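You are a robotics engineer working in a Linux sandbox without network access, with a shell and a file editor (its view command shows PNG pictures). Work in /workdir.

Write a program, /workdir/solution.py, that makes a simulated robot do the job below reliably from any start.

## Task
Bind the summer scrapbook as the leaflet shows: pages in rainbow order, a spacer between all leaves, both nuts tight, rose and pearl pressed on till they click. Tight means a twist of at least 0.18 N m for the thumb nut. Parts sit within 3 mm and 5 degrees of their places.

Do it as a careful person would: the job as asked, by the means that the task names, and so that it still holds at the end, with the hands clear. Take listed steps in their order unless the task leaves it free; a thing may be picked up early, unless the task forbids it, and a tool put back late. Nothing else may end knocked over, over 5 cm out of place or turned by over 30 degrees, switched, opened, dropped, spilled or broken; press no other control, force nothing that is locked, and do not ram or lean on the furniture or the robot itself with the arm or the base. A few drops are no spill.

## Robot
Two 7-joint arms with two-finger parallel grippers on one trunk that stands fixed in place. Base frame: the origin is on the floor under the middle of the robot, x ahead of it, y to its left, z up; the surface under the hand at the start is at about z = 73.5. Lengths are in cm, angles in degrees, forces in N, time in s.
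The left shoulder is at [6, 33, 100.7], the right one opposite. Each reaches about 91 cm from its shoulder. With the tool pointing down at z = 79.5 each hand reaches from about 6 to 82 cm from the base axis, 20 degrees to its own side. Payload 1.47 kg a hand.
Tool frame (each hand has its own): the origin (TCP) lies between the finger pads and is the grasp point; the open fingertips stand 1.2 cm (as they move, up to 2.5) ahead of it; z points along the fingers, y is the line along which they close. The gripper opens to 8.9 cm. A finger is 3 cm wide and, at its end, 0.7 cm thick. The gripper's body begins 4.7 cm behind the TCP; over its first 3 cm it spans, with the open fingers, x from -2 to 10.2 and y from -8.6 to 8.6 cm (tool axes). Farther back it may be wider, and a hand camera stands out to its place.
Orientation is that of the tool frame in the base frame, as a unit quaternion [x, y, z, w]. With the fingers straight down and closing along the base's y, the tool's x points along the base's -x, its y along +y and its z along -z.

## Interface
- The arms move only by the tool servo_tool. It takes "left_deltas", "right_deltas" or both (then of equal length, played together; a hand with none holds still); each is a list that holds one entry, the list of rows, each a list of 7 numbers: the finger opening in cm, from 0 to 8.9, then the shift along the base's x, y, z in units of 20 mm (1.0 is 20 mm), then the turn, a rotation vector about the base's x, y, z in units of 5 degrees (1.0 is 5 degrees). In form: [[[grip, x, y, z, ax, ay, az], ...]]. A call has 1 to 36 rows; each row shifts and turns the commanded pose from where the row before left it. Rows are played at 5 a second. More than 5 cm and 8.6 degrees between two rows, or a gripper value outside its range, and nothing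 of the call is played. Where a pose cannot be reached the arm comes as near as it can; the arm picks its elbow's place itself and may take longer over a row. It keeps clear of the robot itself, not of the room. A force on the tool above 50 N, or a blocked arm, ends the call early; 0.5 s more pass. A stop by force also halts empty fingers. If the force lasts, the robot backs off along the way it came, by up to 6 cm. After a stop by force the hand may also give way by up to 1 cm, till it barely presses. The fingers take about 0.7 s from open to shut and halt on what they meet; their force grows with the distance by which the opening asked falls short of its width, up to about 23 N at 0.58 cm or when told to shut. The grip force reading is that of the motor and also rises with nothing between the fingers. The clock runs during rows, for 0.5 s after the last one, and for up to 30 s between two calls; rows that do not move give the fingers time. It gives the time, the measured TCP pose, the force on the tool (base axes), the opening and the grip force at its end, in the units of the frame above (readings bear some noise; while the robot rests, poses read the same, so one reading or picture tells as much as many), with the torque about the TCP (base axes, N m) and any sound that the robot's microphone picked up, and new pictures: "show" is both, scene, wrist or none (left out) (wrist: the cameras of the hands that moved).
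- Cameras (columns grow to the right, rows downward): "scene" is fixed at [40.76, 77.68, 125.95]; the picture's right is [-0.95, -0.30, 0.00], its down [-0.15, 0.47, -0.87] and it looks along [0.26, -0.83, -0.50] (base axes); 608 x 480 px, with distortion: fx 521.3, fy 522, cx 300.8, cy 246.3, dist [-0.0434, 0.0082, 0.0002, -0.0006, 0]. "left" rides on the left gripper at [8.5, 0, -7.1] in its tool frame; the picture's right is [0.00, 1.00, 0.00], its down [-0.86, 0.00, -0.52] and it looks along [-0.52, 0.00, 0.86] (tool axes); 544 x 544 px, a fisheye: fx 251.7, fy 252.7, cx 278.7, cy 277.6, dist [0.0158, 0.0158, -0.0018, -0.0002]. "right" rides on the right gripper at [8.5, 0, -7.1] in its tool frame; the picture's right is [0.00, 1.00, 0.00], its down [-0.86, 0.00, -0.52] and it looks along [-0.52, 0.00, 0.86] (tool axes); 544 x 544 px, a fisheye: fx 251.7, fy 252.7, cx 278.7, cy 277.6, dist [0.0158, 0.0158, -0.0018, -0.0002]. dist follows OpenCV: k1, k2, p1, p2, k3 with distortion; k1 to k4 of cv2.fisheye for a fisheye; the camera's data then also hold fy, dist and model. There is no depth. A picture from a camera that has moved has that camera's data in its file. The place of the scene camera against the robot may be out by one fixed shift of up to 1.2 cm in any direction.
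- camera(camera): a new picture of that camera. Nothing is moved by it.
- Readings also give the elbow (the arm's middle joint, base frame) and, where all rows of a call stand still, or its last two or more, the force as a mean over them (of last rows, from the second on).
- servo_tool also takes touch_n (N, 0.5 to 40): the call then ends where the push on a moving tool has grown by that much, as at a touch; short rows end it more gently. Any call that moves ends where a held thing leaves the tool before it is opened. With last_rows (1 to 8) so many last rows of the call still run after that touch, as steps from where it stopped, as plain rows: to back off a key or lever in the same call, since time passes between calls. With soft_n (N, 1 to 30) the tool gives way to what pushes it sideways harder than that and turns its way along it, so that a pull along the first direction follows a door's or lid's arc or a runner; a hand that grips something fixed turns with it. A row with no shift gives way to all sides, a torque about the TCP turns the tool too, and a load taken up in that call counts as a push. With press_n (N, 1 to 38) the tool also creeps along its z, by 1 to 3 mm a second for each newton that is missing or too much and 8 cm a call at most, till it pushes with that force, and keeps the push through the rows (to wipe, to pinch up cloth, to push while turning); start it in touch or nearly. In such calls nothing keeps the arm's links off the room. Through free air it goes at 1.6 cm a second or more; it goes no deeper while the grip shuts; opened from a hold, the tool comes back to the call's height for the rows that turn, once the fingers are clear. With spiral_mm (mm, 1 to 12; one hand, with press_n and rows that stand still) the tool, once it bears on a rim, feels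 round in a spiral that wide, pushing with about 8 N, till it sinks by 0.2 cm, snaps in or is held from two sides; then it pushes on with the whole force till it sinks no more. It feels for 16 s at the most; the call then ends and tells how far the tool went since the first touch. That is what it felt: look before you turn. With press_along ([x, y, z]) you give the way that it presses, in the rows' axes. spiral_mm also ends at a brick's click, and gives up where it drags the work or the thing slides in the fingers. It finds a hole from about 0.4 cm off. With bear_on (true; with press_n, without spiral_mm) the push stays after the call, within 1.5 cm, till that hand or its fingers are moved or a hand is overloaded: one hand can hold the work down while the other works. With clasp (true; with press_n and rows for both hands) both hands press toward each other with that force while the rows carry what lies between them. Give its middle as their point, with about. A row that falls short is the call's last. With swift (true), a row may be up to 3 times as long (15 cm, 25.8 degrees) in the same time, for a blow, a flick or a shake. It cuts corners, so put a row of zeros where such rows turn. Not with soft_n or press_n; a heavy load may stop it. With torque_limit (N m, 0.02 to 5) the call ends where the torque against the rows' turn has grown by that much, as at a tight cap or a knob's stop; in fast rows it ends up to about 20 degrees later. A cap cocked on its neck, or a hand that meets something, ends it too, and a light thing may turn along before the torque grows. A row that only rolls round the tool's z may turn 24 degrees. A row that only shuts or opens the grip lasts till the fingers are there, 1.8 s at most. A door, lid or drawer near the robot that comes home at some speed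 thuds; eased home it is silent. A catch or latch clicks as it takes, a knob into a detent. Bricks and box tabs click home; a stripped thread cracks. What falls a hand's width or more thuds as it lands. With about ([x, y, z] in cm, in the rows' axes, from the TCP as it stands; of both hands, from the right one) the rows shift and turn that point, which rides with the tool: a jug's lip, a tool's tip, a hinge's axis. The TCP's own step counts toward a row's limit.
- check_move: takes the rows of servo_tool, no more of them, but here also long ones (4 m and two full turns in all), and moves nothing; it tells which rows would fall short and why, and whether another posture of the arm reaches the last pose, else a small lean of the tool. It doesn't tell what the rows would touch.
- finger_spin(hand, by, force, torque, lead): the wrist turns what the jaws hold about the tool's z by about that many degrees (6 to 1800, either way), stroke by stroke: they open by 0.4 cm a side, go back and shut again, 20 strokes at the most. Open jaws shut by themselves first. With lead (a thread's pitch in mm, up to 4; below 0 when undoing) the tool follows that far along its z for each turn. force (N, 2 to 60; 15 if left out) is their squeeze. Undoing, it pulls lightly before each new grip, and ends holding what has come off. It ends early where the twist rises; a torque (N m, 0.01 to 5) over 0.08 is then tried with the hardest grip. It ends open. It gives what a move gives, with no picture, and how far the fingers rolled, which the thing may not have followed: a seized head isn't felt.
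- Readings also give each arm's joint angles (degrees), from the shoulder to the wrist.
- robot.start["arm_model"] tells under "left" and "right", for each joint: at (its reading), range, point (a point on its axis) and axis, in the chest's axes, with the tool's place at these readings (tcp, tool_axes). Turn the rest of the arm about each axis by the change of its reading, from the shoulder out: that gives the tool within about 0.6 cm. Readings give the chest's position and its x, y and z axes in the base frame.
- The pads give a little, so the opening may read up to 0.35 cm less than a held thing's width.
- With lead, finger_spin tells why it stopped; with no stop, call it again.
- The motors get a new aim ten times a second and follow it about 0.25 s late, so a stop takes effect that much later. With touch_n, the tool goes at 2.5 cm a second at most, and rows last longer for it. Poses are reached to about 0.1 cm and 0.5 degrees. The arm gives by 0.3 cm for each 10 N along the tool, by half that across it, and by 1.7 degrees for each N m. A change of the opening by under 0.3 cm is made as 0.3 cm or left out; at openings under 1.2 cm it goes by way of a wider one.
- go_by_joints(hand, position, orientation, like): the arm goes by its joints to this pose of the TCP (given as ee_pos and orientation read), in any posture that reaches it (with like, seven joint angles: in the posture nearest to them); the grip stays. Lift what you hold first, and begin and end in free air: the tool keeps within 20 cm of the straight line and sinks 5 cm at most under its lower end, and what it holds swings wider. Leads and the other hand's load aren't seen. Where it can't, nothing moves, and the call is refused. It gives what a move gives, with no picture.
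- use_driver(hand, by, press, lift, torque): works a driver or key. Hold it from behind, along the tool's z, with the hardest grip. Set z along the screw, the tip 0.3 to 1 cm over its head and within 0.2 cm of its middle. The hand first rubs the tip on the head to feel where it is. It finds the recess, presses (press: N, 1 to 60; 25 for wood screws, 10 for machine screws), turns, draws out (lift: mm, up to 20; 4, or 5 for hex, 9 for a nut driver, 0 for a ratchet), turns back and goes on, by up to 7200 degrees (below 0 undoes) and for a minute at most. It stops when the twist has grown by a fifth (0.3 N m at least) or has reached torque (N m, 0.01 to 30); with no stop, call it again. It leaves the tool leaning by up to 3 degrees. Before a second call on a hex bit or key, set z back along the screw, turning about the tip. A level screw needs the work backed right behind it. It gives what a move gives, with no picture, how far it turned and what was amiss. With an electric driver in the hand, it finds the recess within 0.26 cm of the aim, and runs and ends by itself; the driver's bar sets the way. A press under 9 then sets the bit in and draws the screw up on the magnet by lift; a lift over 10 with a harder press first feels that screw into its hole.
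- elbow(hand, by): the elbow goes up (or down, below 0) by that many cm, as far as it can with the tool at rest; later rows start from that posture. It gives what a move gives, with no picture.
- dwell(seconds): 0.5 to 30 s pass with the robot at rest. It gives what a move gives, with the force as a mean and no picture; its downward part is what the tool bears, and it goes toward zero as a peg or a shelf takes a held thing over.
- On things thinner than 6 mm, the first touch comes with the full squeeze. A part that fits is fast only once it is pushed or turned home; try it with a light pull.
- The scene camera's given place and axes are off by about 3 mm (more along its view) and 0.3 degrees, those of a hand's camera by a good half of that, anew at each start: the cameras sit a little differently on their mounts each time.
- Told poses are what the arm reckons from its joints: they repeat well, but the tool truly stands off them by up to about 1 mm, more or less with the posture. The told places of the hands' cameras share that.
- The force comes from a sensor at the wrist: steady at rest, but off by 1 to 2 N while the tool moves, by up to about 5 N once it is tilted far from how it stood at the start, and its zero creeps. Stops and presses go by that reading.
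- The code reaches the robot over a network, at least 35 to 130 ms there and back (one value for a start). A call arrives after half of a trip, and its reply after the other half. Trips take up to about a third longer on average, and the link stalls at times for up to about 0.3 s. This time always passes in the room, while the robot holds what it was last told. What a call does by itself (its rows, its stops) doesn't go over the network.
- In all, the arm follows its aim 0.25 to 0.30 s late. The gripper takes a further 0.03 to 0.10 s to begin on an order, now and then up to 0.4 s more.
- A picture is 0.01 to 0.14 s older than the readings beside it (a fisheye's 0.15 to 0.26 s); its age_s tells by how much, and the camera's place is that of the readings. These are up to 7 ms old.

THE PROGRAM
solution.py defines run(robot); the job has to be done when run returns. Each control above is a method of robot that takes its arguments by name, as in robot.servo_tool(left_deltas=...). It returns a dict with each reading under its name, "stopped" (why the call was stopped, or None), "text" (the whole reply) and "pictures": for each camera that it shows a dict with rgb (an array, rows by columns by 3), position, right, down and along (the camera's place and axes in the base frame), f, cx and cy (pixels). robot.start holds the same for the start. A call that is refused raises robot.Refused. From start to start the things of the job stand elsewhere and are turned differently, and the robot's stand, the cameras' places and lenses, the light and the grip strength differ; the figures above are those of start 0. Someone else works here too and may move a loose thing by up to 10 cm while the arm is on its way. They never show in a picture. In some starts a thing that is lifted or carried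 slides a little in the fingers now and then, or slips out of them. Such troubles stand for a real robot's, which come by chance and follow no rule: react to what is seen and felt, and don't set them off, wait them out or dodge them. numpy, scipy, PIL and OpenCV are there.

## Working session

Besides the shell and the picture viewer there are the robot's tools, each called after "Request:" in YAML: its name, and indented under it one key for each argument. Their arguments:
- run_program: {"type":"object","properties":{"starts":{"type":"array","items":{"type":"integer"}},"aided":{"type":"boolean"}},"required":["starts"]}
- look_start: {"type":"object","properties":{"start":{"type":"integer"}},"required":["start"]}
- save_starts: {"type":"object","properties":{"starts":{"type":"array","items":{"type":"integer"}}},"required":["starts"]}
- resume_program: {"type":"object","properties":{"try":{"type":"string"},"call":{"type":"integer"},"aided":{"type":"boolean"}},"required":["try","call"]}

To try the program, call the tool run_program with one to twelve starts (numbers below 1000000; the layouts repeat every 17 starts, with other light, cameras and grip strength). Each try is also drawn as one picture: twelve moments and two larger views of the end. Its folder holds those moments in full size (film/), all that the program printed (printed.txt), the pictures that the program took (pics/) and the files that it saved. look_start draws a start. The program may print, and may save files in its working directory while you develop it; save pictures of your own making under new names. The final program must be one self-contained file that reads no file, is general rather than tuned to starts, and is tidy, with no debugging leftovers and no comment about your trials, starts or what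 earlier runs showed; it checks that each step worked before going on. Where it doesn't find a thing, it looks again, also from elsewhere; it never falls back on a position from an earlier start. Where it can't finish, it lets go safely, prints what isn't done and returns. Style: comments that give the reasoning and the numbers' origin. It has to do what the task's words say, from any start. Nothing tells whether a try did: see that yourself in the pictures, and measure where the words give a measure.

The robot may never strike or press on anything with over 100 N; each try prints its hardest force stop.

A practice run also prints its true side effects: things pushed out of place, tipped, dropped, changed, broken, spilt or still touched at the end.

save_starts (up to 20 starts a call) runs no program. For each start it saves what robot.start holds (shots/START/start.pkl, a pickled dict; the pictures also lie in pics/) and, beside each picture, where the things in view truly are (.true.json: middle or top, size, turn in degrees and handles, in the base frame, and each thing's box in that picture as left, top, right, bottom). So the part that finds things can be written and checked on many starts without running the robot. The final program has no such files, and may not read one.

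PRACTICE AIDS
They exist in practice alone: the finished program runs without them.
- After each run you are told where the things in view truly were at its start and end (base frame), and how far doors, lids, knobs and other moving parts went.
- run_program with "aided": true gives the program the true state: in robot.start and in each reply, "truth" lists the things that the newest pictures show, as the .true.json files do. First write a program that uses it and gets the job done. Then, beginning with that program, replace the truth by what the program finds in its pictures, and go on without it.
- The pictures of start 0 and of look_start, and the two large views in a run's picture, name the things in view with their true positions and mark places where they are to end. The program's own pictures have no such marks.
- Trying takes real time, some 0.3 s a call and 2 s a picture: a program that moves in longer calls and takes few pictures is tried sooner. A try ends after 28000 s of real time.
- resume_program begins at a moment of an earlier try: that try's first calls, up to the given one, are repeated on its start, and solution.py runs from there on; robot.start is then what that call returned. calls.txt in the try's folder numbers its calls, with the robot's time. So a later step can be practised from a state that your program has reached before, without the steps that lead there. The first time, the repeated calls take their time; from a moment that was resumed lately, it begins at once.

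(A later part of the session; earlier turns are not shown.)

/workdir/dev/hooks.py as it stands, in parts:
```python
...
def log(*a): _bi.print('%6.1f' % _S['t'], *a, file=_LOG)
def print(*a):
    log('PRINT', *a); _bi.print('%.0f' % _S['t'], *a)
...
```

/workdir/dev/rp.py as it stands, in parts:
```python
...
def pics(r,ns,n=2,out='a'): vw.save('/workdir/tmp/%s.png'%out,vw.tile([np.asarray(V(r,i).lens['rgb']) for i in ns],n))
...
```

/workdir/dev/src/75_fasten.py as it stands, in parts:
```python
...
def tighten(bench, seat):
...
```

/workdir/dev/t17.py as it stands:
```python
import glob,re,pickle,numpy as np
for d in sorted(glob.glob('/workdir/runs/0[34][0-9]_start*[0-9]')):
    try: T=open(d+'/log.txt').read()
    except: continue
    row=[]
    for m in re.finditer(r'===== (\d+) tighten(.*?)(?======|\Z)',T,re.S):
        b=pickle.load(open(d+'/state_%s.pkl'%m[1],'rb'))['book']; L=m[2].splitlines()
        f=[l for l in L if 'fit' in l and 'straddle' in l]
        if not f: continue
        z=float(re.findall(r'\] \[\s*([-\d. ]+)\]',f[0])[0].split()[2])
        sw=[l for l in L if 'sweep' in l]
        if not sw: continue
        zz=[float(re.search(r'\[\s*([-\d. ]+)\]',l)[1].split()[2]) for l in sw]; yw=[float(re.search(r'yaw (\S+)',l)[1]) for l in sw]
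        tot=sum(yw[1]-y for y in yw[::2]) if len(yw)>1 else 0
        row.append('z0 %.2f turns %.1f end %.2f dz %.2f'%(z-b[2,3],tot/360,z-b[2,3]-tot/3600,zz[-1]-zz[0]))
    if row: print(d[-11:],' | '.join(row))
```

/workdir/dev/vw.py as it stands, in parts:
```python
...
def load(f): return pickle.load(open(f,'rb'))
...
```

```bash
cd /workdir/dev; python t17.py | tail -10; grep -h FELT ../runs/043_*/log.txt | awk '{printf "%s ",$3} NR%3==0{printf "| "}'; echo; awk '$1>990 && $1<1032' ../runs/043_start112/log.txt | cut -c1-220; awk '$1>832 && $1<850' ../runs/043_start101/log.txt | cut -c1-220
```

```text
43_start100 z0 6.61 turns 8.7 end 5.73 dz -0.58 | z0 6.78 turns 6.7 end 6.11 dz -0.80
43_start101 z0 6.55 turns 6.2 end 5.92 dz -0.47 | z0 6.65 turns 6.3 end 6.02 dz -0.50
43_start102 z0 6.74 turns 10.9 end 5.65 dz -0.95 | z0 6.83 turns 9.1 end 5.92 dz -0.75
43_start103 z0 6.56 turns 6.3 end 5.94 dz -0.67 | z0 6.58 turns 6.3 end 5.95 dz -0.60
43_start104 z0 6.91 turns 6.3 end 6.28 dz -0.67 | z0 6.91 turns 6.8 end 6.22 dz -0.61
43_start106 z0 6.53 turns 6.2 end 5.91 dz -0.62 | z0 6.52 turns 6.2 end 5.90 dz -0.44
43_start107 z0 6.58 turns 6.3 end 5.95 dz -0.55 | z0 6.62 turns 6.2 end 5.99 dz -0.58
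43_start108 z0 6.60 turns 6.3 end 5.97 dz -0.65 | z0 6.65 turns 6.3 end 6.02 dz -0.49
43_start109 z0 6.58 turns 6.2 end 5.96 dz -0.52 | z0 6.62 turns 6.3 end 5.99 dz -0.55
43_start110 z0 6.39 turns 6.3 end 5.76 dz -0.64 | z0 6.47 turns 6.3 end 5.84 dz -0.63
-0.017 -0.057 -0.037 | 0.406 0.570 0.016 | 0.026 0.026 -0.004 | 0.186 0.346 -0.022 | -0.062 -0.062 0.268 | 0.458 0.148 0.098 | 0.108 0.317 0.507 | 0.251 0.221 0.201 | -0.077 -0.107 -0.097 | 0.127 0.297 -0.073 | -0.103 -0.123 0.109 | 0.289 -0.019 -0.059 | -0.039 0.270 0.400 | -0.034 0.206 -0.084 | 0.105 0.285 0.041 | 0.031 0.001 0.074 | 0.264 
 990.9 #536 L command<move  [71.01 -2.99 85.27] rv[-0.2 -8.9] yaw 0.8 e[ 9.03  3.73 -1.44][-0.2  0.2 -0.1] F [0.9, -0.2, -0.7] Tz 0.05 gap 1.6 19.6   
 990.9   look v154 thread<put_on
 990.9     fit211 binding bar remeasure<thread [154] [0.01 0.01 2.24] rv[ 0.1 -9. ] yaw -179.8 d [-0.  0.  0.] [-0.   0.1  0. ] sup 0.99 weak 1.00 vis 0.59 paint 0.80
 990.9     fit212 binding bar remeasure<thread [154] [0.02 0.04 2.22] rv[ 0.1 -8.5] yaw -179.7 d [ 0.01  0.04 -0.02] [-0.   0.5  0.1] sup 1.00 weak 1.00 vis 0.59 paint 0.79
 990.9     fit213 binding bar remeasure<thread [154] [0.04 0.04 2.2 ] rv[ 0.1 -8.3] yaw -179.7 d [ 0.03  0.04 -0.05] [-0.   0.7  0.1] sup 1.00 weak 1.00 vis 0.59 paint 0.79
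 990.9     fit214 binding bar remeasure<thread [154] [0.04 0.04 2.2 ] rv[ 0.1 -8.3] yaw -179.7 d [ 0.03  0.04 -0.05] [-0.   0.7  0.1] sup 1.00 weak 1.00 vis 0.59 paint 0.79
 992.4 #538 L command<move  [71.01 -3.04 84.86] rv[-0.2 -8.9] yaw 0.8 e[ 0.   -0.03 -0.42][-0.1  0.   0.1] F [0.8, 0.0, -0.9] Tz 0.03 gap 1.6 19.3   
 995.9 #539 L command<feel  [71.   -3.01 83.5 ] rv[-0.2 -8.9] yaw 0.8 e[-0.01  0.02 -1.35][-0.1  0.   0.1] F [0.9, -0.1, -1.1] Tz 0.04 gap 1.6 19.7   
 998.0 #540 L command<feel  [71.05 -3.   83.17] rv[-0.2 -8.9] yaw 0.8 e[ 0.04  0.03 -0.35][-0.1  0.   0.1] F [0.7, -0.2, 0.2] Tz 0.05 gap 1.6 19.8 STOP stopped in row 6 (left hand): the force on the tool changed by as mu
 998.0   RELEASE binding bar [ 0.04  0.02  0.04 -0.16  0.02  0.23] [ 0.7 -0.2  0.2]
 999.3 #541 L command<grip  [71.04 -2.98 83.16] rv[-0.2 -8.9] yaw 0.7 e[-0.01  0.02 -0.01][ 0.  -0.  -0.1] F [0.4, -0.3, 0.0] Tz 0.05 gap 2.2 0.0   
1000.8 #542 L command<move  [71.03 -3.02 86.79] rv[-0.2 -8.9] yaw 0.7 e[-0.02 -0.02  3.62][ 0.  -0.  -0.1] F [0.8, -0.2, -0.6] Tz 0.03 gap 2.2 0.2   
1002.9 #543 L command<move  [63.89  1.01 86.75] rv[ 0.2 -0.2] yaw -29.0 e[-7.15  4.02 -0.02][  2.7   8.6 -29.6] F [1.0, 0.1, 0.0] Tz 0.03 gap 8.87 0.0   
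1002.9   look v155 look<look_down
1002.9     fit215 binding bar seen_in_seat<find_seated [155] [71.35 -3.08 80.92] rv[0. 0.] yaw 0.6 d [-0.03 -0.05  0.01] [0.  0.  0.2] sup 1.00 weak 1.00 vis 1.00 paint 0.85
1002.9 STATE 15 call 544
1002.9 ===== 15 settle binding bar
1004.5 #545 L command<move  [68.09 -2.6  86.65] rv[ 0.3 -0. ] yaw -12.2 e[ 4.18 -3.64 -0.1 ][ 0.2 -0.  16.7] F [0.9, -0.4, -0.4] Tz 0.04 gap 0.0 20.2   OUT-OF-REACH
1009.2 #546 L command<send_home  [40.1  52.02 99.53] rv[-0.3 -0.2] yaw -0.2 e[-27.99  54.62  12.88][-0.7 -0.2 11.9] F [1.0, -0.3, -0.5] Tz 0.03 gap 0.0 19.8   
1010.9 #547 L command<park go_by_joints [39.98 52.06 99.54] rv[-0.3 -0.2] yaw -0.2  F [1.3, -0.1, -0.7] Tz 0.03 gap 0.0 19.5   
1015.4 #548 L command<move  [68.81 -0.61 87.81] rv[0.5 0.1] yaw 0.6 e[ 28.83 -52.67 -11.73][0.8 0.3 0.8] F [0.8, -0.3, -0.5] Tz 0.03 gap 0.0 20.2   OUT-OF-REACH
1015.4 PRINT the left hand did not arrive: it fell short
1017.1 #549 L command<move  [68.78 -0.84 87.64] rv[0.3 0. ] yaw 0.6 e[-0.03 -0.23 -0.17][-0.1 -0.1 -0. ] F [1.2, -0.3, -0.5] Tz 0.04 gap 0.0 20.2   OUT-OF-REACH
1022.1 #550 L command<send_home  [39.93 52.   99.53] rv[-0.1 -0.1] yaw 0.3 e[-28.85  52.84  11.89][-0.5 -0.1 -0.2] F [0.8, -0.2, -0.4] Tz 0.03 gap 0.0 19.9   
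1025.2 #551 L command<park go_by_joints [39.98 51.99 99.52] rv[-0.3 -0.1] yaw 0.1  F [0.8, -0.1, -0.1] Tz 0.03 gap 0.0 20.2   
1028.8 #552 L command<move  [68.77 -0.64 87.72] rv[ 0.5 -0.1] yaw 0.1 e[ 28.79 -52.63 -11.8 ][0.8 0.  0. ] F [0.5, -0.3, -0.3] Tz 0.04 gap 0.0 20.5   OUT-OF-REACH
1028.8 PRINT the left hand did not arrive: it fell short
1029.7 #553 L command<move  [68.85 -0.71 87.67] rv[0.5 0. ] yaw 0.1 e[ 0.08 -0.07 -0.05][-0.   0.1  0. ] F [1.1, -0.3, -1.2] Tz 0.03 gap 0.0 19.4   OUT-OF-REACH
 833.4 #448 R command<send_home  [ 40.11 -51.98  99.44] rv[0.1 0. ] yaw 0.1 e[-31.16 -48.57  12.69][ 0.1  0.2 -0.2] F [-0.3, -1.1, -0.8] Tz -0.02 gap 0.0 22.6   
 835.0 #449 R command<park go_by_joints [ 39.98 -52.03  99.55] rv[ 0.1 -0.1] yaw 0.1  F [-0.2, -1.2, -0.9] Tz -0.02 gap 0.0 22.6   
 839.4 #450 R command<move  [71.06 -3.38 86.86] rv[-0.1  0.1] yaw 0.1 e[ 31.08  48.65 -12.69][-0.2  0.2  0. ] F [-0.1, -1.0, -0.7] Tz -0.02 gap 0.0 22.5   OUT-OF-REACH
 841.0 #451 R command<move  [71.08 -3.31 86.73] rv[-0.1  0.1] yaw 0.1 e[ 0.02  0.07 -0.13][0. 0. 0.] F [0.1, -1.3, -0.9] Tz -0.02 gap 0.0 22.1   OUT-OF-REACH
 841.0 PRINT the right hand did not arrive: it fell short
 842.1 #452 R command<move  [71.45 -5.12 86.78] rv[-0.1  0.1] yaw 0.6 e[ 0.37 -1.81  0.05][0.  0.  0.5] F [-0.1, -1.2, -0.7] Tz -0.02 gap 0.0 22.7   
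 849.9 #453 R command<feel  [71.4  -5.2  83.24] rv[-0.1  0.1] yaw 0.6 e[-0.04 -0.05 -3.53][-0.1  0.1  0.1] F [0.1, -1.0, -0.8] Tz -0.02 gap 0.0 22.5   
```

```bash
cd /workdir/dev; awk '/===== 18/{f=1} f' ../runs/043_start102/log.txt | grep -v "look\|fit" | cut -c1-250 | sed 's/command<//; s/e\[[^]]*\]\[[^]]*\]//' | sed -n '1,22p;100,108p'; grep "grip<turn_home\|command<grip" ../runs/043_start109/log.txt | sed -n 50,52p | cut -c1-200
```

```text
1081.7 ===== 18 tighten thumb nut
1083.3 #579 L move  [61.6   5.85 86.75] rv[ 0. -0.] yaw -26.2  F [-0.3, 0.1, 0.7] Tz 0.0 gap 8.88 0.1   
1086.0 #581 L move  [69.3   2.12 85.94] rv[ 0.  -0.1] yaw 26.1  F [-0.3, 0.2, 0.7] Tz -0.01 gap 3.63 0.0   
1089.1 #583 L feel  [69.26  1.99 84.28] rv[ 0.  -0.1] yaw 26.1  F [-0.4, -0.1, 0.8] Tz 0.01 gap 3.63 0.1   
1090.3 #584 L grip  [69.27  2.01 84.3 ] rv[ 0.  -0.1] yaw 26.1  F [-0.2, 0.3, 0.8] Tz 0.0 gap 2.55 19.5   
1093.8 #585 L sweep  [69.24  1.95 84.27] rv[-0.3  0.2] yaw -77.9  F [-0.6, 0.2, 1.0] Tz 0.0 gap 2.55 19.4   
1095.0 #586 L grip  [69.23  1.94 84.27] rv[ 0.  -0.3] yaw -77.9  F [-0.4, 0.4, 0.8] Tz -0.01 gap 3.63 0.1   
1098.5 #587 L sweep  [69.18  1.96 84.22] rv[0.1 0. ] yaw 26.0  F [-0.6, 0.2, 1.0] Tz -0.01 gap 3.63 0.1   
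1100.0 #588 L grip  [69.21  2.01 84.27] rv[0.1 0. ] yaw 26.0  F [-0.2, 0.3, 1.0] Tz 0.0 gap 2.52 19.5   
1103.4 #589 L sweep  [69.22  2.02 84.25] rv[-0.1  0.1] yaw -77.9  F [-0.4, 0.0, 0.8] Tz -0.01 gap 2.52 19.3   
1104.6 #590 L grip  [69.22  2.02 84.24] rv[-0.1  0.1] yaw -77.9  F [-0.3, 0.0, 0.7] Tz -0.01 gap 3.63 0.0   
1107.9 #591 L sweep  [69.19  1.94 84.28] rv[-0.1 -0. ] yaw 26.1  F [-0.3, 0.2, 0.6] Tz 0.0 gap 3.63 0.0   
1109.1 #592 L grip  [69.2   1.99 84.25] rv[ 0. -0.] yaw 26.1  F [-0.2, 0.4, 0.6] Tz 0.0 gap 2.52 19.8   
1112.6 #593 L sweep  [69.23  2.06 84.25] rv[0.2 0. ] yaw -78.0  F [1.6, 1.6, 0.7] Tz 0.03 gap 2.52 19.4   
1113.8 #594 L grip  [69.18  1.96 84.23] rv[0.2 0. ] yaw -78.1  F [-0.1, 0.2, 0.6] Tz 0.0 gap 3.63 0.0   
1117.1 #595 L sweep  [69.23  1.98 84.26] rv[-0.1  0.2] yaw 26.3  F [-0.4, 0.1, 0.4] Tz 0.0 gap 3.63 0.0   
1118.3 #596 L grip  [69.22  2.   84.22] rv[-0.1  0.2] yaw 25.9  F [0.0, 0.2, 0.5] Tz 0.02 gap 2.52 19.5   
1121.8 #597 L sweep  [69.26  2.04 84.2 ] rv[0.1 0.2] yaw -78.0  F [-0.1, 0.2, 0.8] Tz 0.0 gap 2.52 19.5   
1123.2 #598 L grip  [69.26  2.04 84.2 ] rv[0.1 0.2] yaw -78.0  F [-0.4, 0.0, 0.7] Tz -0.01 gap 3.63 0.0   
1126.5 #599 L sweep  [69.27  1.93 84.21] rv[-0.2  0.2] yaw 26.2  F [0.0, -0.3, 0.9] Tz 0.01 gap 3.63 0.1   
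1127.7 #600 L grip  [69.31  2.03 84.22] rv[-0.2  0.2] yaw 26.2  F [-0.3, 0.3, 0.8] Tz 0.0 gap 2.52 19.9   
1131.2 #601 L sweep  [69.29  1.98 84.19] rv[-0.   0.3] yaw -77.8  F [-0.3, -0.1, 0.6] Tz -0.02 gap 2.52 18.9   
1318.6 #679 L sweep  [69.31  2.1  83.61] rv[-0.   0.1] yaw 26.1  F [-0.1, 0.2, 0.5] Tz 0.0 gap 3.63 0.0   
1319.9 #680 L grip  [69.3   2.08 83.72] rv[-0.   0.1] yaw 26.1  F [-0.2, 0.1, 0.8] Tz 0.01 gap 2.52 19.8   
1324.5 #681 L sweep  [69.27  2.1  83.7 ] rv[-0.1  0.1] yaw -77.7  F [0.1, 0.1, 0.8] Tz 0.12 gap 2.55 20.4   
1325.8 #682 L grip  [69.26  2.1  83.69] rv[-0.1  0.1] yaw -78.2  F [-0.3, 0.1, 0.6] Tz 0.01 gap 3.55 0.1   
1329.0 #683 L sweep  [69.27  2.07 83.71] rv[-0.1 -0.1] yaw 26.1  F [0.0, 0.3, 0.6] Tz 0.0 gap 3.55 0.0   
1330.5 #684 L grip  [69.27  2.08 83.69] rv[-0.1 -0.1] yaw 26.0  F [0.3, 0.1, 0.5] Tz 0.01 gap 2.48 18.8   
1335.1 #685 L sweep  [69.28  2.11 83.67] rv[-0.1  0.1] yaw -77.5  F [-0.2, 0.6, 0.8] Tz 0.13 gap 2.52 19.5   
1336.4 #686 L grip  [69.27  2.11 83.67] rv[-0.1  0.1] yaw -78.1  F [0.1, 0.3, 0.6] Tz 0.0 gap 3.63 0.0   
1339.6 #687 L sweep  [69.27  2.09 83.72] rv[-0.1 -0.2] yaw 26.2  F [-0.4, 0.1, 0.5] Tz 0.0 gap 3.63 0.2   
1002.8 #523 R command<grip  [69.37 -8.05 84.1 ] rv[-0.1  0.1] yaw -30.3 e[0.   0.03 0.06][-0.1  0.1  0.1] F [-0.7, 0.0, -0.2] Tz 0.04 gap 3.63 0.1   
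1007.3 #525 R command<grip  [69.38 -8.1  84.12] rv[ 0.2 -0. ] yaw 73.7 e[ 0.01 -0.03  0.08][ 0.2 -0.   0.1] F [-0.6, -0.2, -0.4] Tz 0.05 gap 2.53 21.9   
1012.1 #527 R command<grip  [69.36 -8.04 84.04] rv[-0.2 -0.2] yaw -30.5 e[-0.01  0.03  0.03][-0.2 -0.2 -0.1] F [-0.7, -0.1, -0.2] Tz 0.04 gap 3.63 0.1   
```

```bash
cd /workdir/dev; cat > t18.py <<'EOF'
import glob,re,sys
for d in sorted(sum([glob.glob('/workdir/runs/%s_start*[0-9]'%a) for a in sys.argv[1:]],[])):
    try: T=open(d+'/log.txt').read()
    except: continue
    for m in re.finditer(r'===== (\d+) tighten(.*?)(?======|\Z)',T,re.S):
        out=[];n=0
        for l in m[2].splitlines():
            if 'PRINT' in l: out.append('||')
            if 'sweep' in l and ' #' in l:
                tz,gap,g=map(float,re.search(r'Tz (\S+) gap (\S+) (\S+)',l).groups())
                if gap<3:
                    n+=1; G=g; side=l.split()[2]; rv=re.search(r'rv\[([^]]*)',l)[1]
                    if abs(tz)>0.075 or 'STOP' in l: out.append('%.2f%s'%(tz,'*'*('STOP' in l)))
        print(d[-12:].replace('_start','/'),side,'lean%.0f'%(sum(float(x)**2 for x in rv.split())**.5),'g%.0f'%G,n,' '.join(out))
EOF
python t18.py 043 041 | cut -c1-170;  awk '$1>1372 && $1<1425' ../runs/043_start102/log.txt | cut -c1-330 | sed 's/command<//; s/e\[[^]]*\]\[[^]]*\]//' | grep -v "look v" | head -32
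```

```text
/041/62 R lean0 g21 24 0.08 -0.09* -0.06* -0.04*
/041/62 R lean0 g26 24 -0.07* -0.05* -0.06*
/041/64 L lean0 g24 24 0.14 -0.06* -0.12* -0.11*
/041/64 L lean0 g24 24 0.09 -0.04* -0.07* -0.05*
/041/68 L lean0 g26 24 0.15 -0.12* -0.04* -0.04*
/041/68 L lean0 g26 24 0.10 -0.08* -0.07* -0.08*
/041/71 R lean0 g23 24 0.11 -0.06* -0.08* -0.09*
/041/71 R lean0 g22 24 -0.09* -0.11* -0.09*
/041/78 R lean14 g20 24 0.11 0.01* -0.03* 0.02*
/041/78 R lean0 g21 24 0.12 -0.05* -0.05* -0.04*
/041/83 R lean0 g21 22 0.08 -0.02* -0.05* -0.05*
/041/83 R lean0 g21 10 -0.04* -0.02* -0.02*
/041/84 R lean14 g22 24 0.13 -0.04* -0.02* 0.02*
/041/84 R lean0 g22 24 0.10 -0.03* -0.06* -0.02*
/041/86 L lean0 g27 24 0.09 -0.10* -0.03* -0.09*
/041/86 L lean0 g26 24 0.11 -0.10* -0.06* -0.09*
/041/87 R lean0 g22 24 0.10 -0.06* -0.08* -0.02*
/041/87 R lean0 g23 24 -0.09* -0.08* 0.09*
/041/92 R lean0 g24 24 0.14 -0.07* -0.02* 0.01*
/041/92 R lean0 g24 24 0.09 -0.02* -0.03* -0.06*
043/100 R lean0 g20 33 0.11 -0.06* 0.17 0.12 0.12 0.13 0.08 || -0.04* -0.04* -0.03*
043/100 R lean0 g20 25 0.10 -0.01* -0.04* -0.08*
043/101 R lean14 g27 24 0.17 -0.07* -0.03* 0.01*
043/101 R lean0 g26 24 0.09 -0.08* -0.09* -0.02*
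043/102 L lean0 g19 44 0.09 -0.01* 0.12 0.13 -0.01* 0.10 -0.02* || 0.10 0.09 0.17 0.17 -0.02* -0.02* -0.04* -0.04* -0.03* -0.03* -0.03*
043/102 L lean0 g20 34 -0.04* 0.09 0.14 0.12 0.12 0.08 0.12 || 0.12 0.01* 0.00* 0.00*
043/103 L lean0 g26 24 -0.06* -0.11* -0.03*
043/103 L lean0 g26 24 0.14 -0.03* -0.10* -0.04*
043/104 R lean0 g19 24 0.11 -0.10* -0.10* -0.03*
043/104 R lean0 g19 27 -0.07* 0.08 0.12 -0.07* -0.03* -0.04*
043/106 L lean0 g26 24 0.12 -0.17* -0.12* -0.11*
043/106 L lean0 g22 24 -0.13* -0.11* -0.11*
043/107 R lean0 g22 24 -0.08* -0.11* -0.06*
043/107 R lean0 g22 24 -0.10* 0.00* -0.06*
043/108 R lean0 g27 24 -0.13* -0.09* -0.07*
043/108 R lean0 g26 24 -0.08* -0.07* -0.09*
043/109 R lean0 g21 24 0.14 -0.04* 0.02* 0.01*
043/109 R lean0 g21 24 -0.03* -0.02* -0.04*
043/110 R lean0 g26 24 -0.08* -0.07* -0.08*
043/110 R lean0 g25 24 -0.06* -0.08* -0.04*
1374.5 #701 L sweep  [69.26  2.07 83.61] rv[-0.  -0.1] yaw -30.0  F [0.0, 0.6, 0.5] Tz -0.02 gap 2.52 19.4 STOP stopped in row 10 (left hand): the torque grew by the amount asked; the commanded pose is now the measured one  
1375.8 #702 L grip  [69.26  2.07 83.61] rv[-0.  -0.1] yaw -30.0  F [-0.3, 0.2, 0.5] Tz 0.0 gap 3.63 0.1   
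1377.8 #703 L sweep  [69.29  2.09 83.53] rv[0.1 0. ] yaw 26.0  F [-0.2, 0.3, 0.7] Tz 0.0 gap 3.63 0.1   
1377.8 PRINT the thumb nut does not get tight
1377.8   RELEASE thumb nut [ 0.03 -0.02 -0.06  0.12 -0.03 52.03] [-0.2  0.3  0.7]
1379.0 #704 L grip  [69.31  2.09 83.55] rv[0.1 0. ] yaw 25.9  F [-0.3, 0.2, 0.7] Tz 0.0 gap 3.11 0.1   
1380.5 #705 L move  [69.23  2.14 86.77] rv[ 0.  -0.1] yaw 25.9  F [-0.2, 0.1, 0.4] Tz 0.0 gap 3.11 0.1   
1383.0 #706 L move  [61.66  5.87 86.78] rv[-0.  -0.1] yaw -26.1  F [-0.4, 0.0, 0.7] Tz 0.01 gap 8.88 0.1   
1383.0     fit247 thumb nut seen_in_seat<find_seated [168] [69.33  2.1  81.52] rv[-0. -0.] yaw 0.2 d [ 0.03 -0.   -0.03] [-0. -0.  0.] sup 0.62 weak 0.25 vis 1.00 paint 0.56
1384.5 #708 L move  [60.99  0.8  86.79] rv[0.3 0.2] yaw -29.9  F [-0.3, 0.1, 0.6] Tz 0.0 gap 8.88 0.1   
1386.1 #710 L move  [68.36  0.69 86.75] rv[0.  0.1] yaw -27.5  F [-0.4, 0.0, 0.8] Tz 0.0 gap 8.88 0.0   
1387.9 #712 L move  [60.42  9.9  86.7 ] rv[-0.2 -0.1] yaw -22.8  F [-0.4, 0.1, 0.6] Tz 0.01 gap 8.88 0.0   
1390.1 #714 L move  [53.25 -1.05 86.7 ] rv[-12.7 -21.5] yaw -30.0  F [0.0, -0.3, 0.4] Tz 0.0 gap 8.88 0.0   
1392.2 #716 L move  [60.99 -9.19 86.74] rv[ 0.1 -0.1] yaw -30.1  F [-0.4, 0.0, 0.5] Tz -0.01 gap 8.88 0.2   
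1392.2     fit248 front cover find_seated<tighten [169, 170, 171, 172, 173] [66.21  2.16 80.39] rv[-2.7  0.6] yaw -0.2 d [-0.09  0.07 -0.16] [-2.7  0.6 -0.4] sup 0.73 weak 0.68 vis 0.89 paint 0.71
1392.2     fit249 front cover find_seated<tighten [169, 170, 171, 172, 173] [66.21  2.16 80.4 ] rv[-2.7  0.6] yaw -0.2 d [-0.09  0.07 -0.16] [-2.7  0.6 -0.4] sup 0.73 weak 0.68 vis 0.89 paint 0.71
1392.2     fit250 front cover find_seated<tighten [169, 170, 171, 172, 173] [66.22  2.14 80.43] rv[-2.6  0.7] yaw -0.2 d [-0.08  0.05 -0.12] [-2.6  0.7 -0.4] sup 0.75 weak 0.75 vis 0.89 paint 0.71
1392.2     fit251 thumb nut seen_in_seat<find_seated [169, 170, 171, 172, 173] [69.24  2.08 80.92] rv[-0. -0.] yaw -0.2 d [ 0.03 -0.06 -0.51] [-0. -0.  0.] sup 0.76 weak 0.73 vis 1.00 paint 0.61
1394.5 #718 L move  [61.57  5.95 86.77] rv[ 0.  -0.4] yaw -26.2  F [-0.4, 0.0, 0.6] Tz 0.0 gap 8.88 0.0   
1397.3 #720 L move  [69.22  2.04 85.81] rv[-0.2  0.3] yaw 26.1  F [-0.4, 0.1, 0.5] Tz 0.01 gap 3.55 0.1   
1397.3     fit252 thumb nut straddle_nut<tighten [174, 175] [69.26  2.05 80.92] rv[ 0. -0.] yaw -26.0 d [ 0.04 -0.08 -0.52] [ 0. -0. -0.] sup 0.93 weak 0.93 vis 1.00 paint 0.67
1401.1 #722 L feel  [69.26  2.07 83.65] rv[ 0.1 -0.1] yaw 26.1  F [-0.7, 0.0, 0.5] Tz 0.0 gap 3.55 0.1   
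1402.4 #723 L grip  [69.27  2.06 83.66] rv[ 0.1 -0.1] yaw 26.1  F [-0.2, -0.2, 0.8] Tz 0.02 gap 2.52 19.4   
1407.8 #724 L sweep  [69.26  2.1  83.62] rv[-0.2 -0. ] yaw -77.9  F [-0.3, -0.2, 0.9] Tz 0.07 gap 2.55 20.1   
1409.1 #725 L grip  [69.26  2.1  83.62] rv[-0.3  0.1] yaw -77.9  F [-0.4, 0.0, 0.8] Tz -0.01 gap 3.66 0.0   
1412.3 #726 L sweep  [69.28  2.08 83.65] rv[ 0.1 -0.2] yaw 26.3  F [-0.5, 0.2, 0.5] Tz -0.01 gap 3.66 0.0   
1413.6 #727 L grip  [69.23  2.06 83.59] rv[-0.1 -0.1] yaw 26.2  F [-1.0, 0.4, 0.6] Tz 0.02 gap 2.52 19.4   
1418.2 #728 L sweep  [69.27  2.1  83.58] rv[-0.3  0.1] yaw -77.8  F [-0.3, 0.4, 0.7] Tz 0.1 gap 2.55 20.0   
1419.5 #729 L grip  [69.27  2.1  83.58] rv[-0.3  0.1] yaw -77.8  F [-0.4, 0.1, 0.4] Tz 0.01 gap 3.55 0.1   
1422.7 #730 L sweep  [69.3   2.07 83.55] rv[-0.1 -0. ] yaw 26.0  F [-0.5, 0.1, 0.6] Tz 0.0 gap 3.55 0.1   
1424.2 #731 L grip  [69.3   2.05 83.55] rv[-0.1 -0. ] yaw 26.0  F [0.0, -0.2, 0.6] Tz 0.01 gap 2.48 18.2   
```

```bash
cd /workdir/dev; for d in ../runs/043_*; do echo $(basename $d) $(grep -h FELT $d/log.txt | awk '{printf "%s ",$3}'); done; python - <<'EOF'
import pickle,glob
t=pickle.load(open(sorted(glob.glob('/workdir/runs/043_start102/t*.pkl'))[-1],'rb'))
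print(type(t)); print([x for x in (t if isinstance(t,list) else t.get('left',t)) if 'nut' in str(x)][:1])
for f in sorted(glob.glob('/workdir/runs/043_start104/t*.pkl')):
    t=pickle.load(open(f,'rb'))
    for x in t or []:
        if 'rose' in str(x): print(f[-8:-4],x.get('middle'),end='; ')
EOF
```

```text
043_start100 -0.017 -0.057 -0.037 0.406 0.570
043_start101 0.016 0.026 0.026 -0.004 0.186 0.346
043_start102 -0.022 -0.062 -0.062 0.268 0.458
043_start103 0.148 0.098 0.108 0.317 0.507
043_start104 0.251 0.221 0.201
043_start105
043_start106 -0.077 -0.107 -0.097 0.127 0.297
043_start107 -0.073 -0.103 -0.123 0.109 0.289
043_start108 -0.019 -0.059 -0.039 0.270 0.400
043_start109 -0.034 0.206 -0.084 0.105 0.285
043_start110 0.041 0.031 0.001 0.074 0.264
043_start112
<class 'list'>
[{'name': 'thumb nut', 'centre': [63.4, 2.1, 81.5], 'size': [2.6, 2.6, 1.4], 'yaw': 91.0, 'tilt': 0, 'foot_top_z': [80.8, 82.2]}]
```

```bash
cd /workdir/dev; grep "spot rose\|spot pearl" ../runs/043_start104/log.txt | head -5 | cut -c1-200; grep "=====\|PRINT\|INJECT" ../runs/043_start104/log.txt | cut -c1-90 | sed -n 14,32p; ls ../runs/043_start104/film; python - <<'EOF'
from rp import *
pics('043_start104',[2,3],2)
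EOF
```

```text
2437.6     spot rose 170 ['[ 75.2 -49.5  75. ] 0.88'] 0.0s
2448.3     spot rose 290 ['[ 75.  -49.4  75.1] 0.83'] 0.0s
2490.8     spot rose 296 ['[ 74.6 -49.4  75.1] 0.83'] 0.0s
 564.1 INJECT spacer [63.79 11.48 86.8 ]
 564.1 PRINT the left hand did not arrive: the held thing left the tool (injected)
 630.1 ===== 7 put_on green page
 671.9 ===== 8 put_on spacer
 753.5 ===== 9 put_on blue page
 858.5 ===== 10 put_on spacer
 903.7 ===== 11 put_on violet page
 969.6 ===== 12 put_on spacer
1016.1 ===== 13 put_on front cover
1092.2 INJECT front cover [ 69.25 -10.1   84.48]
1134.1 PRINT the front cover slipped out of the fingers
1242.6 ===== 14 put_on binding bar
1261.2 INJECT binding bar [ 67.66 -35.4   86.75]
1261.2 PRINT the right hand did not arrive: the held thing left the tool (injected)
1396.1 INJECT binding bar [61.63 -4.84 86.53]
1396.1 PRINT the right hand did not arrive: the held thing left the tool (injected)
1428.3 PRINT the fingers do not get down beside the binding bar
1447.3 PRINT the fingers do not get down beside the binding bar
1537.2 ===== 15 settle binding bar
00_0s.png
01_66s.png
02_123s.png
03_252s.png
04_401s.png
05_623s.png
06_855s.png
07_1058s.png
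08_1310s.png
09_1804s.png
10_2225s.png
11_2710s.png
```

View /workdir/tmp/a.png

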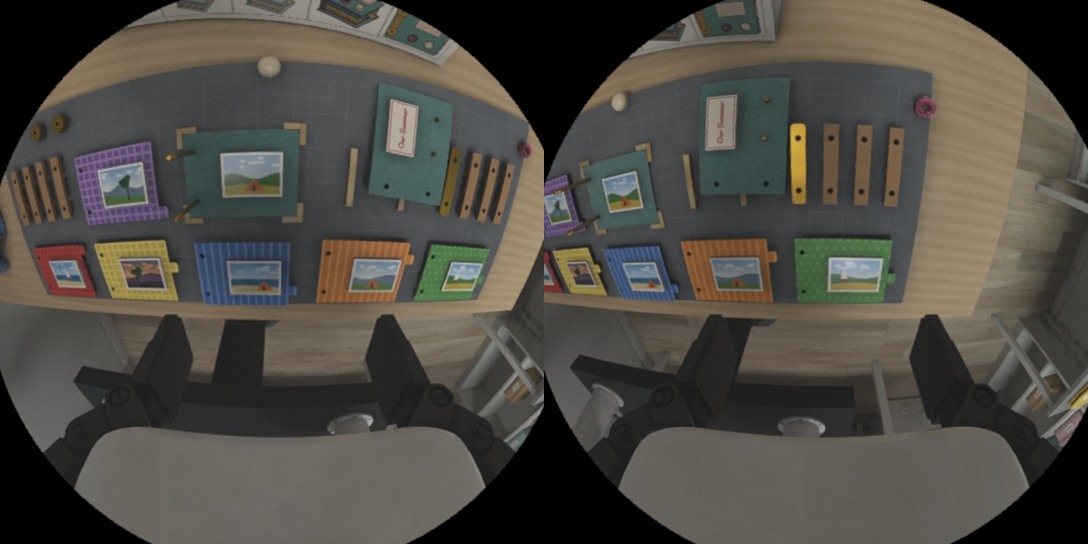

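View /workdir/runs/043_start104/film.png

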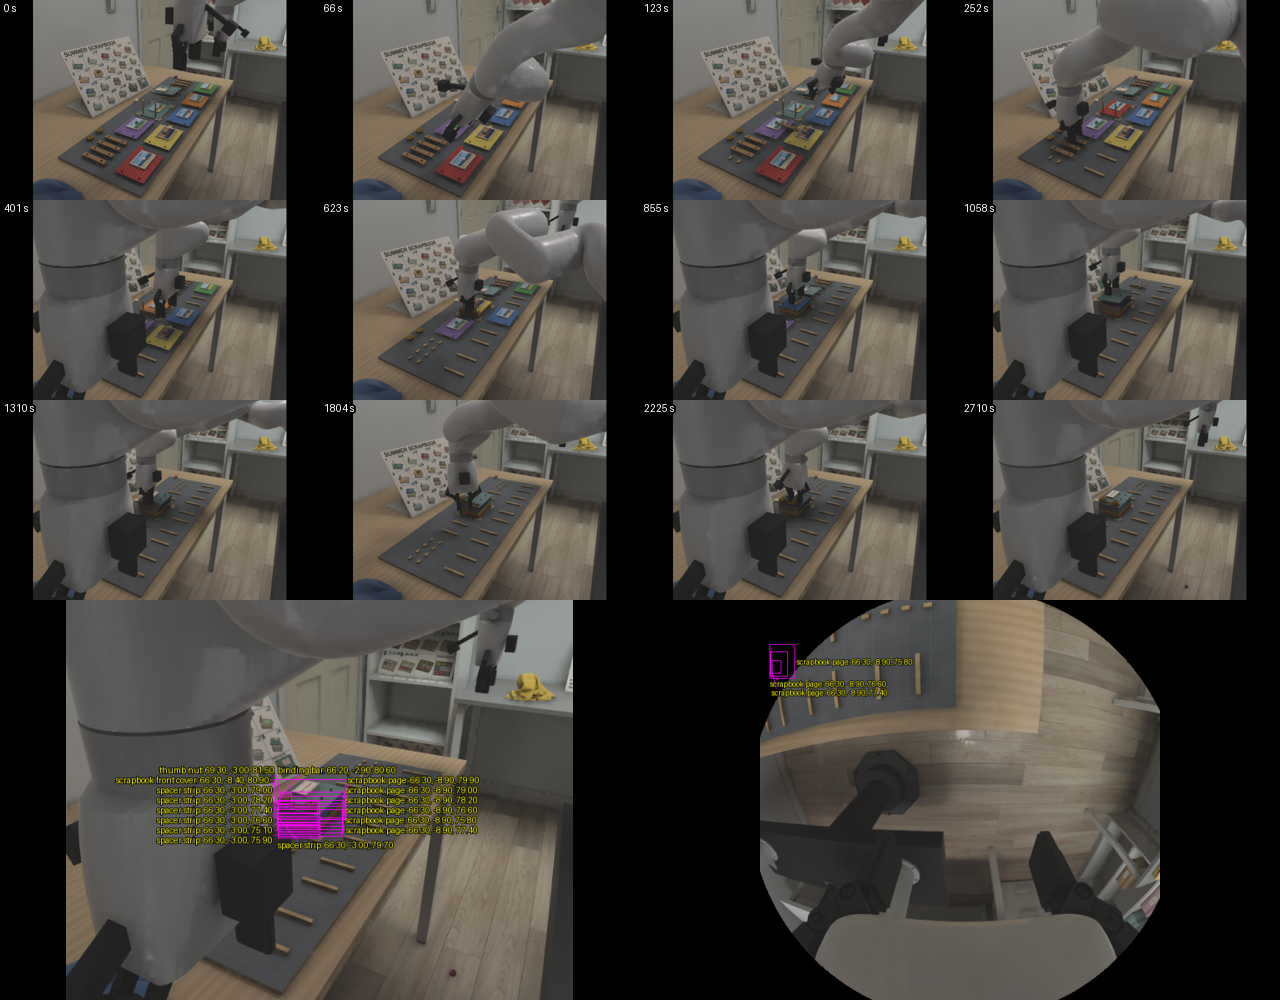

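```bash
cd /workdir/dev; awk '$1>2437 && $1<2512' ../runs/043_start104/log.txt | grep -v "look v\|None\|move  \[.*86\.[6-9].*gap 8" | sed 's/command<//; s/e\[[^]]*\]\[[^]]*\]//' | cut -c1-230 | head -40; grep "mount\|back cover" ../runs/043_start104/log.txt | head -8 | cut -c1-200; python - <<'EOF'
import pickle,glob
for d in sorted(glob.glob('/workdir/runs/04[13]_start*')): print(d[-7:],round(pickle.load(open(d+'/state_0.pkl','rb'))['book'][2,3],2),end='; ')
EOF
```

```text
2437.6 #1262 R move  [63.33 -3.04 86.79] rv[ 0.2 -0. ] yaw 69.0  F [0.7, 0.7, -1.0] Tz -0.02 gap 3.12 0.0   
2437.6 STATE 20 call 1262
2437.6 ===== 20 put_on rose
2437.6     spot rose 170 ['[ 75.2 -49.5  75. ] 0.88'] 0.0s
2437.6   hold direct_hold<arm_for_lead rose right w 2.52 cost 129.3+0.1 CRAMPED from [ 75.15 -49.55  76.99] [  0.  -0. -75.] to [63.43 -7.99 83.31] [ 0. -0. 30.] tilt 0>0 0.1s
2448.3     spot rose 290 ['[ 75.  -49.4  75.1] 0.83'] 0.0s
2448.3   identify rose [290, 291, 292, 293, 294] [ 75.1 -49.5  75.3] FOUND [ 75.04 -49.47  75.59] t4 s0.85 w0.85 m0.77 1.5s
2448.3   identify rose [290, 291, 292, 293, 294] [ 75.  -49.4  75.1] FOUND [ 75.04 -49.47  75.58] t4 s0.85 w0.85 m0.77 1.5s
2448.3   hold righting_hold<fetch rose right w 2.52 cost 4.5+0.4  from [ 75.04 -49.47  77.41] [ -0.  -0. -86.] to [ 60.14 -47.06  77.  ] [  3.   3. -41.] tilt 4>0 0.1s
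2454.7 #1273 R move  [ 75.01 -49.4   86.73] rv[0.2 0. ] yaw -85.8  F [0.8, 0.5, -1.3] Tz -0.02 gap 3.56 0.1   
2458.4 #1274 R feel  [ 75.06 -49.45  79.64] rv[0.2 0. ] yaw -85.8  F [0.7, 0.7, -1.1] Tz -0.01 gap 3.56 0.0   
2458.4     fit325 rose last_look<pick_up [295] [ 75.11 -49.42  74.82] rv[-3.9 -0.3] yaw 24.1 d [0.06 0.1  0.01] [ 0. -0. -0.] sup 0.79 weak 0.79 vis 1.00 paint 0.50
2462.5 #1276 R pick_up  [ 75.08 -49.49  77.37] rv[0.2 0. ] yaw -85.8  F [0.6, 0.6, -1.2] Tz -0.01 gap 3.56 0.2   
2464.5 #1277 R grip  [ 75.08 -49.48  77.46] rv[0.2 0. ] yaw -85.8  F [0.7, 0.4, -1.3] Tz -0.02 gap 2.31 18.7   
2466.6 #1278 R move  [ 74.97 -49.66  86.75] rv[4.  0.4] yaw -85.7  F [0.9, 0.6, -1.2] Tz -0.01 gap 2.31 19.1   
2467.8 #1279 R move  [ 74.92 -49.67  86.74] rv[3.8 0.6] yaw -76.3  F [0.6, 0.4, -1.6] Tz -0.01 gap 2.31 18.7   OUT-OF-REACH
2472.5 #1281 R feel  [ 74.93 -49.65  79.01] rv[3.8 0.6] yaw -76.3  F [0.7, 0.3, -1.2] Tz -0.01 gap 4.04 0.1   
2477.5 #1282 R feel  [ 74.96 -49.66  77.21] rv[3.9 0.6] yaw -76.3  F [0.9, 0.9, -0.7] Tz -0.01 gap 4.04 0.3 STOP stopped in row 22 (right hand): the force on the tool changed by as much as was asked; the commanded pose now   
2477.5   RELEASE rose [ 14.9   -2.56   0.16   0.03  -0.43 -35.58] [ 0.9  0.9 -0.7]
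2478.7 #1283 R grip  [ 74.98 -49.64  77.3 ] rv[3.8 0.4] yaw -76.3  F [1.7, 1.0, 0.4] Tz 0.0 gap 3.16 1.0   
2480.6 #1284 R move  [ 74.9  -49.68  86.78] rv[3.8 0.5] yaw -76.3  F [0.7, 0.6, -1.2] Tz -0.01 gap 3.16 0.1   
2490.8     spot rose 296 ['[ 74.6 -49.4  75.1] 0.83'] 0.0s
2490.8   identify rose [296, 297, 298, 299, 300] [ 74.7 -49.3  75.4] FOUND [ 74.69 -49.35  75.67] t8 s0.83 w0.83 m0.76 1.7s
2490.8   identify rose [296, 297, 298, 299, 300] [ 74.6 -49.4  75.1] FOUND [ 74.69 -49.36  75.67] t9 s0.83 w0.83 m0.76 1.6s
2490.8   hold righting_hold<fetch rose right w 2.52 cost 1.9+0.5  from [ 74.69 -49.36  77.42] [ 0. -0. 16.] to [ 60.2  -46.79  76.9 ] [-2.  9. 16.] tilt 9>0 0.1s
2496.5 #1295 R move  [ 74.7  -49.4   86.82] rv[0.1 0.2] yaw 15.7  F [0.5, 0.6, -1.1] Tz -0.01 gap 3.64 0.0   
2499.9 #1296 R feel  [ 74.67 -49.35  79.85] rv[0.1 0.4] yaw 15.6  F [0.4, 0.6, -1.0] Tz -0.01 gap 3.64 0.1   
2499.9     fit326 rose last_look<pick_up [301] [ 74.85 -49.34  74.9 ] rv[ 2.6 -8.4] yaw 11.2 d [ 0.05 -0.01 -0.  ] [0.1 0.2 0.2] sup 0.90 weak 0.90 vis 1.00 paint 0.51
2504.3 #1298 R pick_up  [ 74.69 -49.37  77.39] rv[0.1 0.2] yaw 15.6  F [0.7, 0.7, -1.1] Tz -0.02 gap 3.64 0.0   
2505.5 #1299 R grip  [ 74.68 -49.38  77.42] rv[-0.5 -0.1] yaw 15.6  F [0.7, 0.8, -1.0] Tz -0.03 gap 2.41 18.6   
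2506.9 #1300 R move  [ 74.77 -49.2   82.77] rv[-1.4  3.7] yaw 15.7  F [0.6, 0.4, -1.3] Tz -0.03 gap 2.41 19.0   OUT-OF-REACH
2506.9 PRINT the right hand did not arrive: it fell short
2508.0 #1301 R move  [ 74.54 -49.22  85.85] rv[-1.7  3.2] yaw 15.7  F [0.3, 0.6, -1.0] Tz -0.01 gap 2.41 18.8   OUT-OF-REACH
2508.8 #1302 R move  [ 74.49 -49.19  85.67] rv[-1.6  3.5] yaw 15.7  F [0.5, 0.4, -1.0] Tz -0.02 gap 2.41 18.5   OUT-OF-REACH
2511.6 #1303 R send_home  [ 47.6  -51.37  96.59] rv[0.1 0.8] yaw 3.7  F [0.6, 0.5, -1.6] Tz -0.01 gap 2.41 18.4   
  52.2   mount [-0.09  0.24 -0.26] [ 0.14 -0.16  0.21]
  73.0   mount [ 0.13 -0.03 -0.29] [-0.18 -0.08 -0.11]
  73.0     spot back cover 0 ['[66.2 -8.3 74.7] 0.78'] 0.9s
  73.0     spot back cover 2 ['[66.3 -8.7 74.9] 0.91'] 0.8s
  83.7     fit0 back cover recognise<inspect [14] [66.45 -3.11 75.19] rv[ 0.1 -0. ] yaw -0.6 d [0.09 0.07 0.27] [-0.2  0.2 -0.4] sup 0.95 weak 0.93 vis 1.00 paint 0.98
 125.9     fit5 back cover find_seated<put_on [18, 19, 20, 21, 22] [66.28 -3.03 74.87] rv[-0.1 -0. ] yaw 0.1 d [-0.17  0.08 -0.32] [-0.1 -0.   0.7] sup 0.96 weak 0.93 vis 0.98 paint 0.92
 125.9     fit6 back cover find_seated<put_on [18, 19, 20, 21, 22] [66.28 -3.03 74.87] rv[-0.1 -0. ] yaw 0.1 d [-0.17  0.08 -0.32] [-0.1 -0.   0.7] sup 0.96 weak 0.93 vis 0.98 paint 0.92
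 125.9     fit7 back cover find_seated<put_on [18, 19, 20, 21, 22] [66.28 -3.03 74.88] rv[-0.1 -0. ] yaw 0.1 d [-0.18  0.08 -0.31] [-0.1 -0.   0.7] sup 0.93 weak 0.93 vis 0.97 paint 0.92
start62 74.91; start63 74.83; start64 74.76; start68 74.84; start71 74.87; start74 74.86; start78 74.88; start83 74.86; start84 74.77; start86 74.8; start87 74.71; start92 74.87; tart100 74.94; tart101 74.95; tart102 74.86; tart103 74.83; tart104 75.19; tart105 74.78; tart106 74.84; tart107 74.79; tart108 74.85; tart109 74.82; tart110 74.69; tart112 74.77; 
```

```bash
cd /workdir/dev; grep "#1279 \|#1280 \|#130[3-9] " ../runs/043_start104/log.txt | sed 's/command<//; s/e\[[^]]*\]\[[^]]*\]//' | cut -c1-330; sed -n '1279,1282p' ../runs/043_start104/calls.txt | cut -c1-400; python - <<'EOF'
import pickle,glob,numpy as np
d='/workdir/runs/043_start104/'
print([round(float(pickle.load(open(d+'state_%d.pkl'%k,'rb'))['book'][2,3]),2) for k in range(21)])
for d in sorted(glob.glob('/workdir/runs/04[13]_start*')):
    s=pickle.load(open(d+'/state_0.pkl','rb')); print(d[-7:],round(s['book'][2,3],2),[np.round(a[0][:3,3],2) for a in s['arms']])
EOF
```

```text
2467.8 #1279 R move  [ 74.92 -49.67  86.74] rv[3.8 0.6] yaw -76.3  F [0.6, 0.4, -1.6] Tz -0.01 gap 2.31 18.7   OUT-OF-REACH
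2511.6 #1303 R send_home  [ 47.6  -51.37  96.59] rv[0.1 0.8] yaw 3.7  F [0.6, 0.5, -1.6] Tz -0.01 gap 2.41 18.4   
2512.9 #1304 R send_home  [ 43.82 -51.77  98.11] rv[0.1 0.3] yaw 1.9  F [0.9, 0.4, -1.0] Tz -0.02 gap 3.96 0.1  {'heard': 'thud, thud'} 
2514.2 #1305 R send_home  [ 43.82 -51.76  98.11] rv[0.1 0.3] yaw 1.9  F [0.9, 0.5, -1.0] Tz -0.02 gap 1.68 0.0   
2515.2 #1306 R park go_by_joints [ 39.94 -52.02  99.47] rv[ 0. -0.] yaw -0.2  F [0.6, 0.7, -0.9] Tz -0.02 gap 1.68 0.1   
2517.9 #1307 R move  [ 72.2  -49.39  87.66] rv[-2.6  7.9] yaw 14.8  F [0.6, 0.7, -1.0] Tz -0.01 gap 1.68 0.1   OUT-OF-REACH
2519.4 #1308 R grip  [ 72.2  -49.39  87.67] rv[-2.6  7.9] yaw 14.8  F [0.6, 0.7, -1.1] Tz -0.01 gap 3.08 0.1   
2520.9 #1309 R move  [ 72.06 -49.32  88.62] rv[-2.6  7.8] yaw 14.8  F [0.8, 0.5, -1.1] Tz -0.02 gap 3.08 0.0   
1279 2467.8 s servo_tool
1280 2472.5 s servo_tool
1281 2477.5 s servo_tool
1282 2478.7 s servo_tool
[75.19, 74.87, 74.88, 74.87, 74.88, 74.87, 75.14, 74.87, 74.87, 74.87, 74.88, 74.88, 74.88, 74.88, 74.88, 74.88, 74.88, 74.88, 74.87, 74.87, 74.87]
start62 74.91 [array([ 0.31,  0.12, -0.12]), array([-0.21,  0.21, -0.31])]
start63 74.83 [array([ 0.18, -0.06, -0.07]), array([0.08, 0.2 , 0.02])]
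start64 74.76 [array([ 0.12,  0.19, -0.3 ]), array([0.04, 0.01, 0.03])]
start68 74.84 [array([ 0.33,  0.  , -0.47]), array([-0.23,  0.17, -0.51])]
start71 74.87 [array([0.27, 0.16, 0.35]), array([-0.25,  0.02,  0.06])]
start74 74.86 [array([ 0.09,  0.  , -0.16]), array([-0.17, -0.09, -0.39])]
start78 74.88 [array([-0.05,  0.1 ,  0.22]), array([-0.08,  0.02,  0.01])]
start83 74.86 [array([ 0.1 ,  0.22, -0.4 ]), array([-0.13, -0.06, -0.21])]
start84 74.77 [array([ 0.08,  0.05, -0.22]), array([-0.11,  0.01, -0.45])]
start86 74.8 [array([ 0.2 , -0.11,  0.4 ]), array([-0.16,  0.08,  0.3 ])]
start87 74.71 [array([ 0.15,  0.07, -0.28]), array([-0.03,  0.11,  0.01])]
start92 74.87 [array([-0.03, -0.09, -0.23]), array([-0.29,  0.05, -0.38])]
tart100 74.94 [array([0.09, 0.24, 0.2 ]), array([-0.1 ,  0.2 ,  0.44])]
tart101 74.95 [array([ 0.17, -0.14, -0.27]), array([0.16, 0.1 , 0.19])]
tart102 74.86 [array([ 0.13, -0.06, -0.42]), array([-0.29,  0.05, -0.06])]
tart103 74.83 [array([ 0.14,  0.07, -0.03]), array([-0.01,  0.04, -0.25])]
tart104 75.19 [array([ 0.13, -0.03, -0.29]), array([-0.09,  0.24, -0.26])]
tart105 74.78 [array([ 0.01, -0.03,  0.05]), array([-0.11,  0.11, -0.18])]
tart106 74.84 [array([-0.  , -0.29,  0.16]), array([-0.09,  0.2 ,  0.06])]
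tart107 74.79 [array([-0.07, -0.08,  0.03]), array([-0.16,  0.09,  0.13])]
tart108 74.85 [array([ 0.13,  0.01, -0.29]), array([-0.14,  0.25, -0.21])]
tart109 74.82 [array([ 0.31,  0.03, -0.15]), array([-0.25,  0.18,  0.21])]
tart110 74.69 [array([0.11, 0.16, 0.18]), array([-0.04,  0.05, -0.06])]
tart112 74.77 [array([ 0.14, -0.11,  0.05]), array([0.13, 0.  , 0.13])]
```

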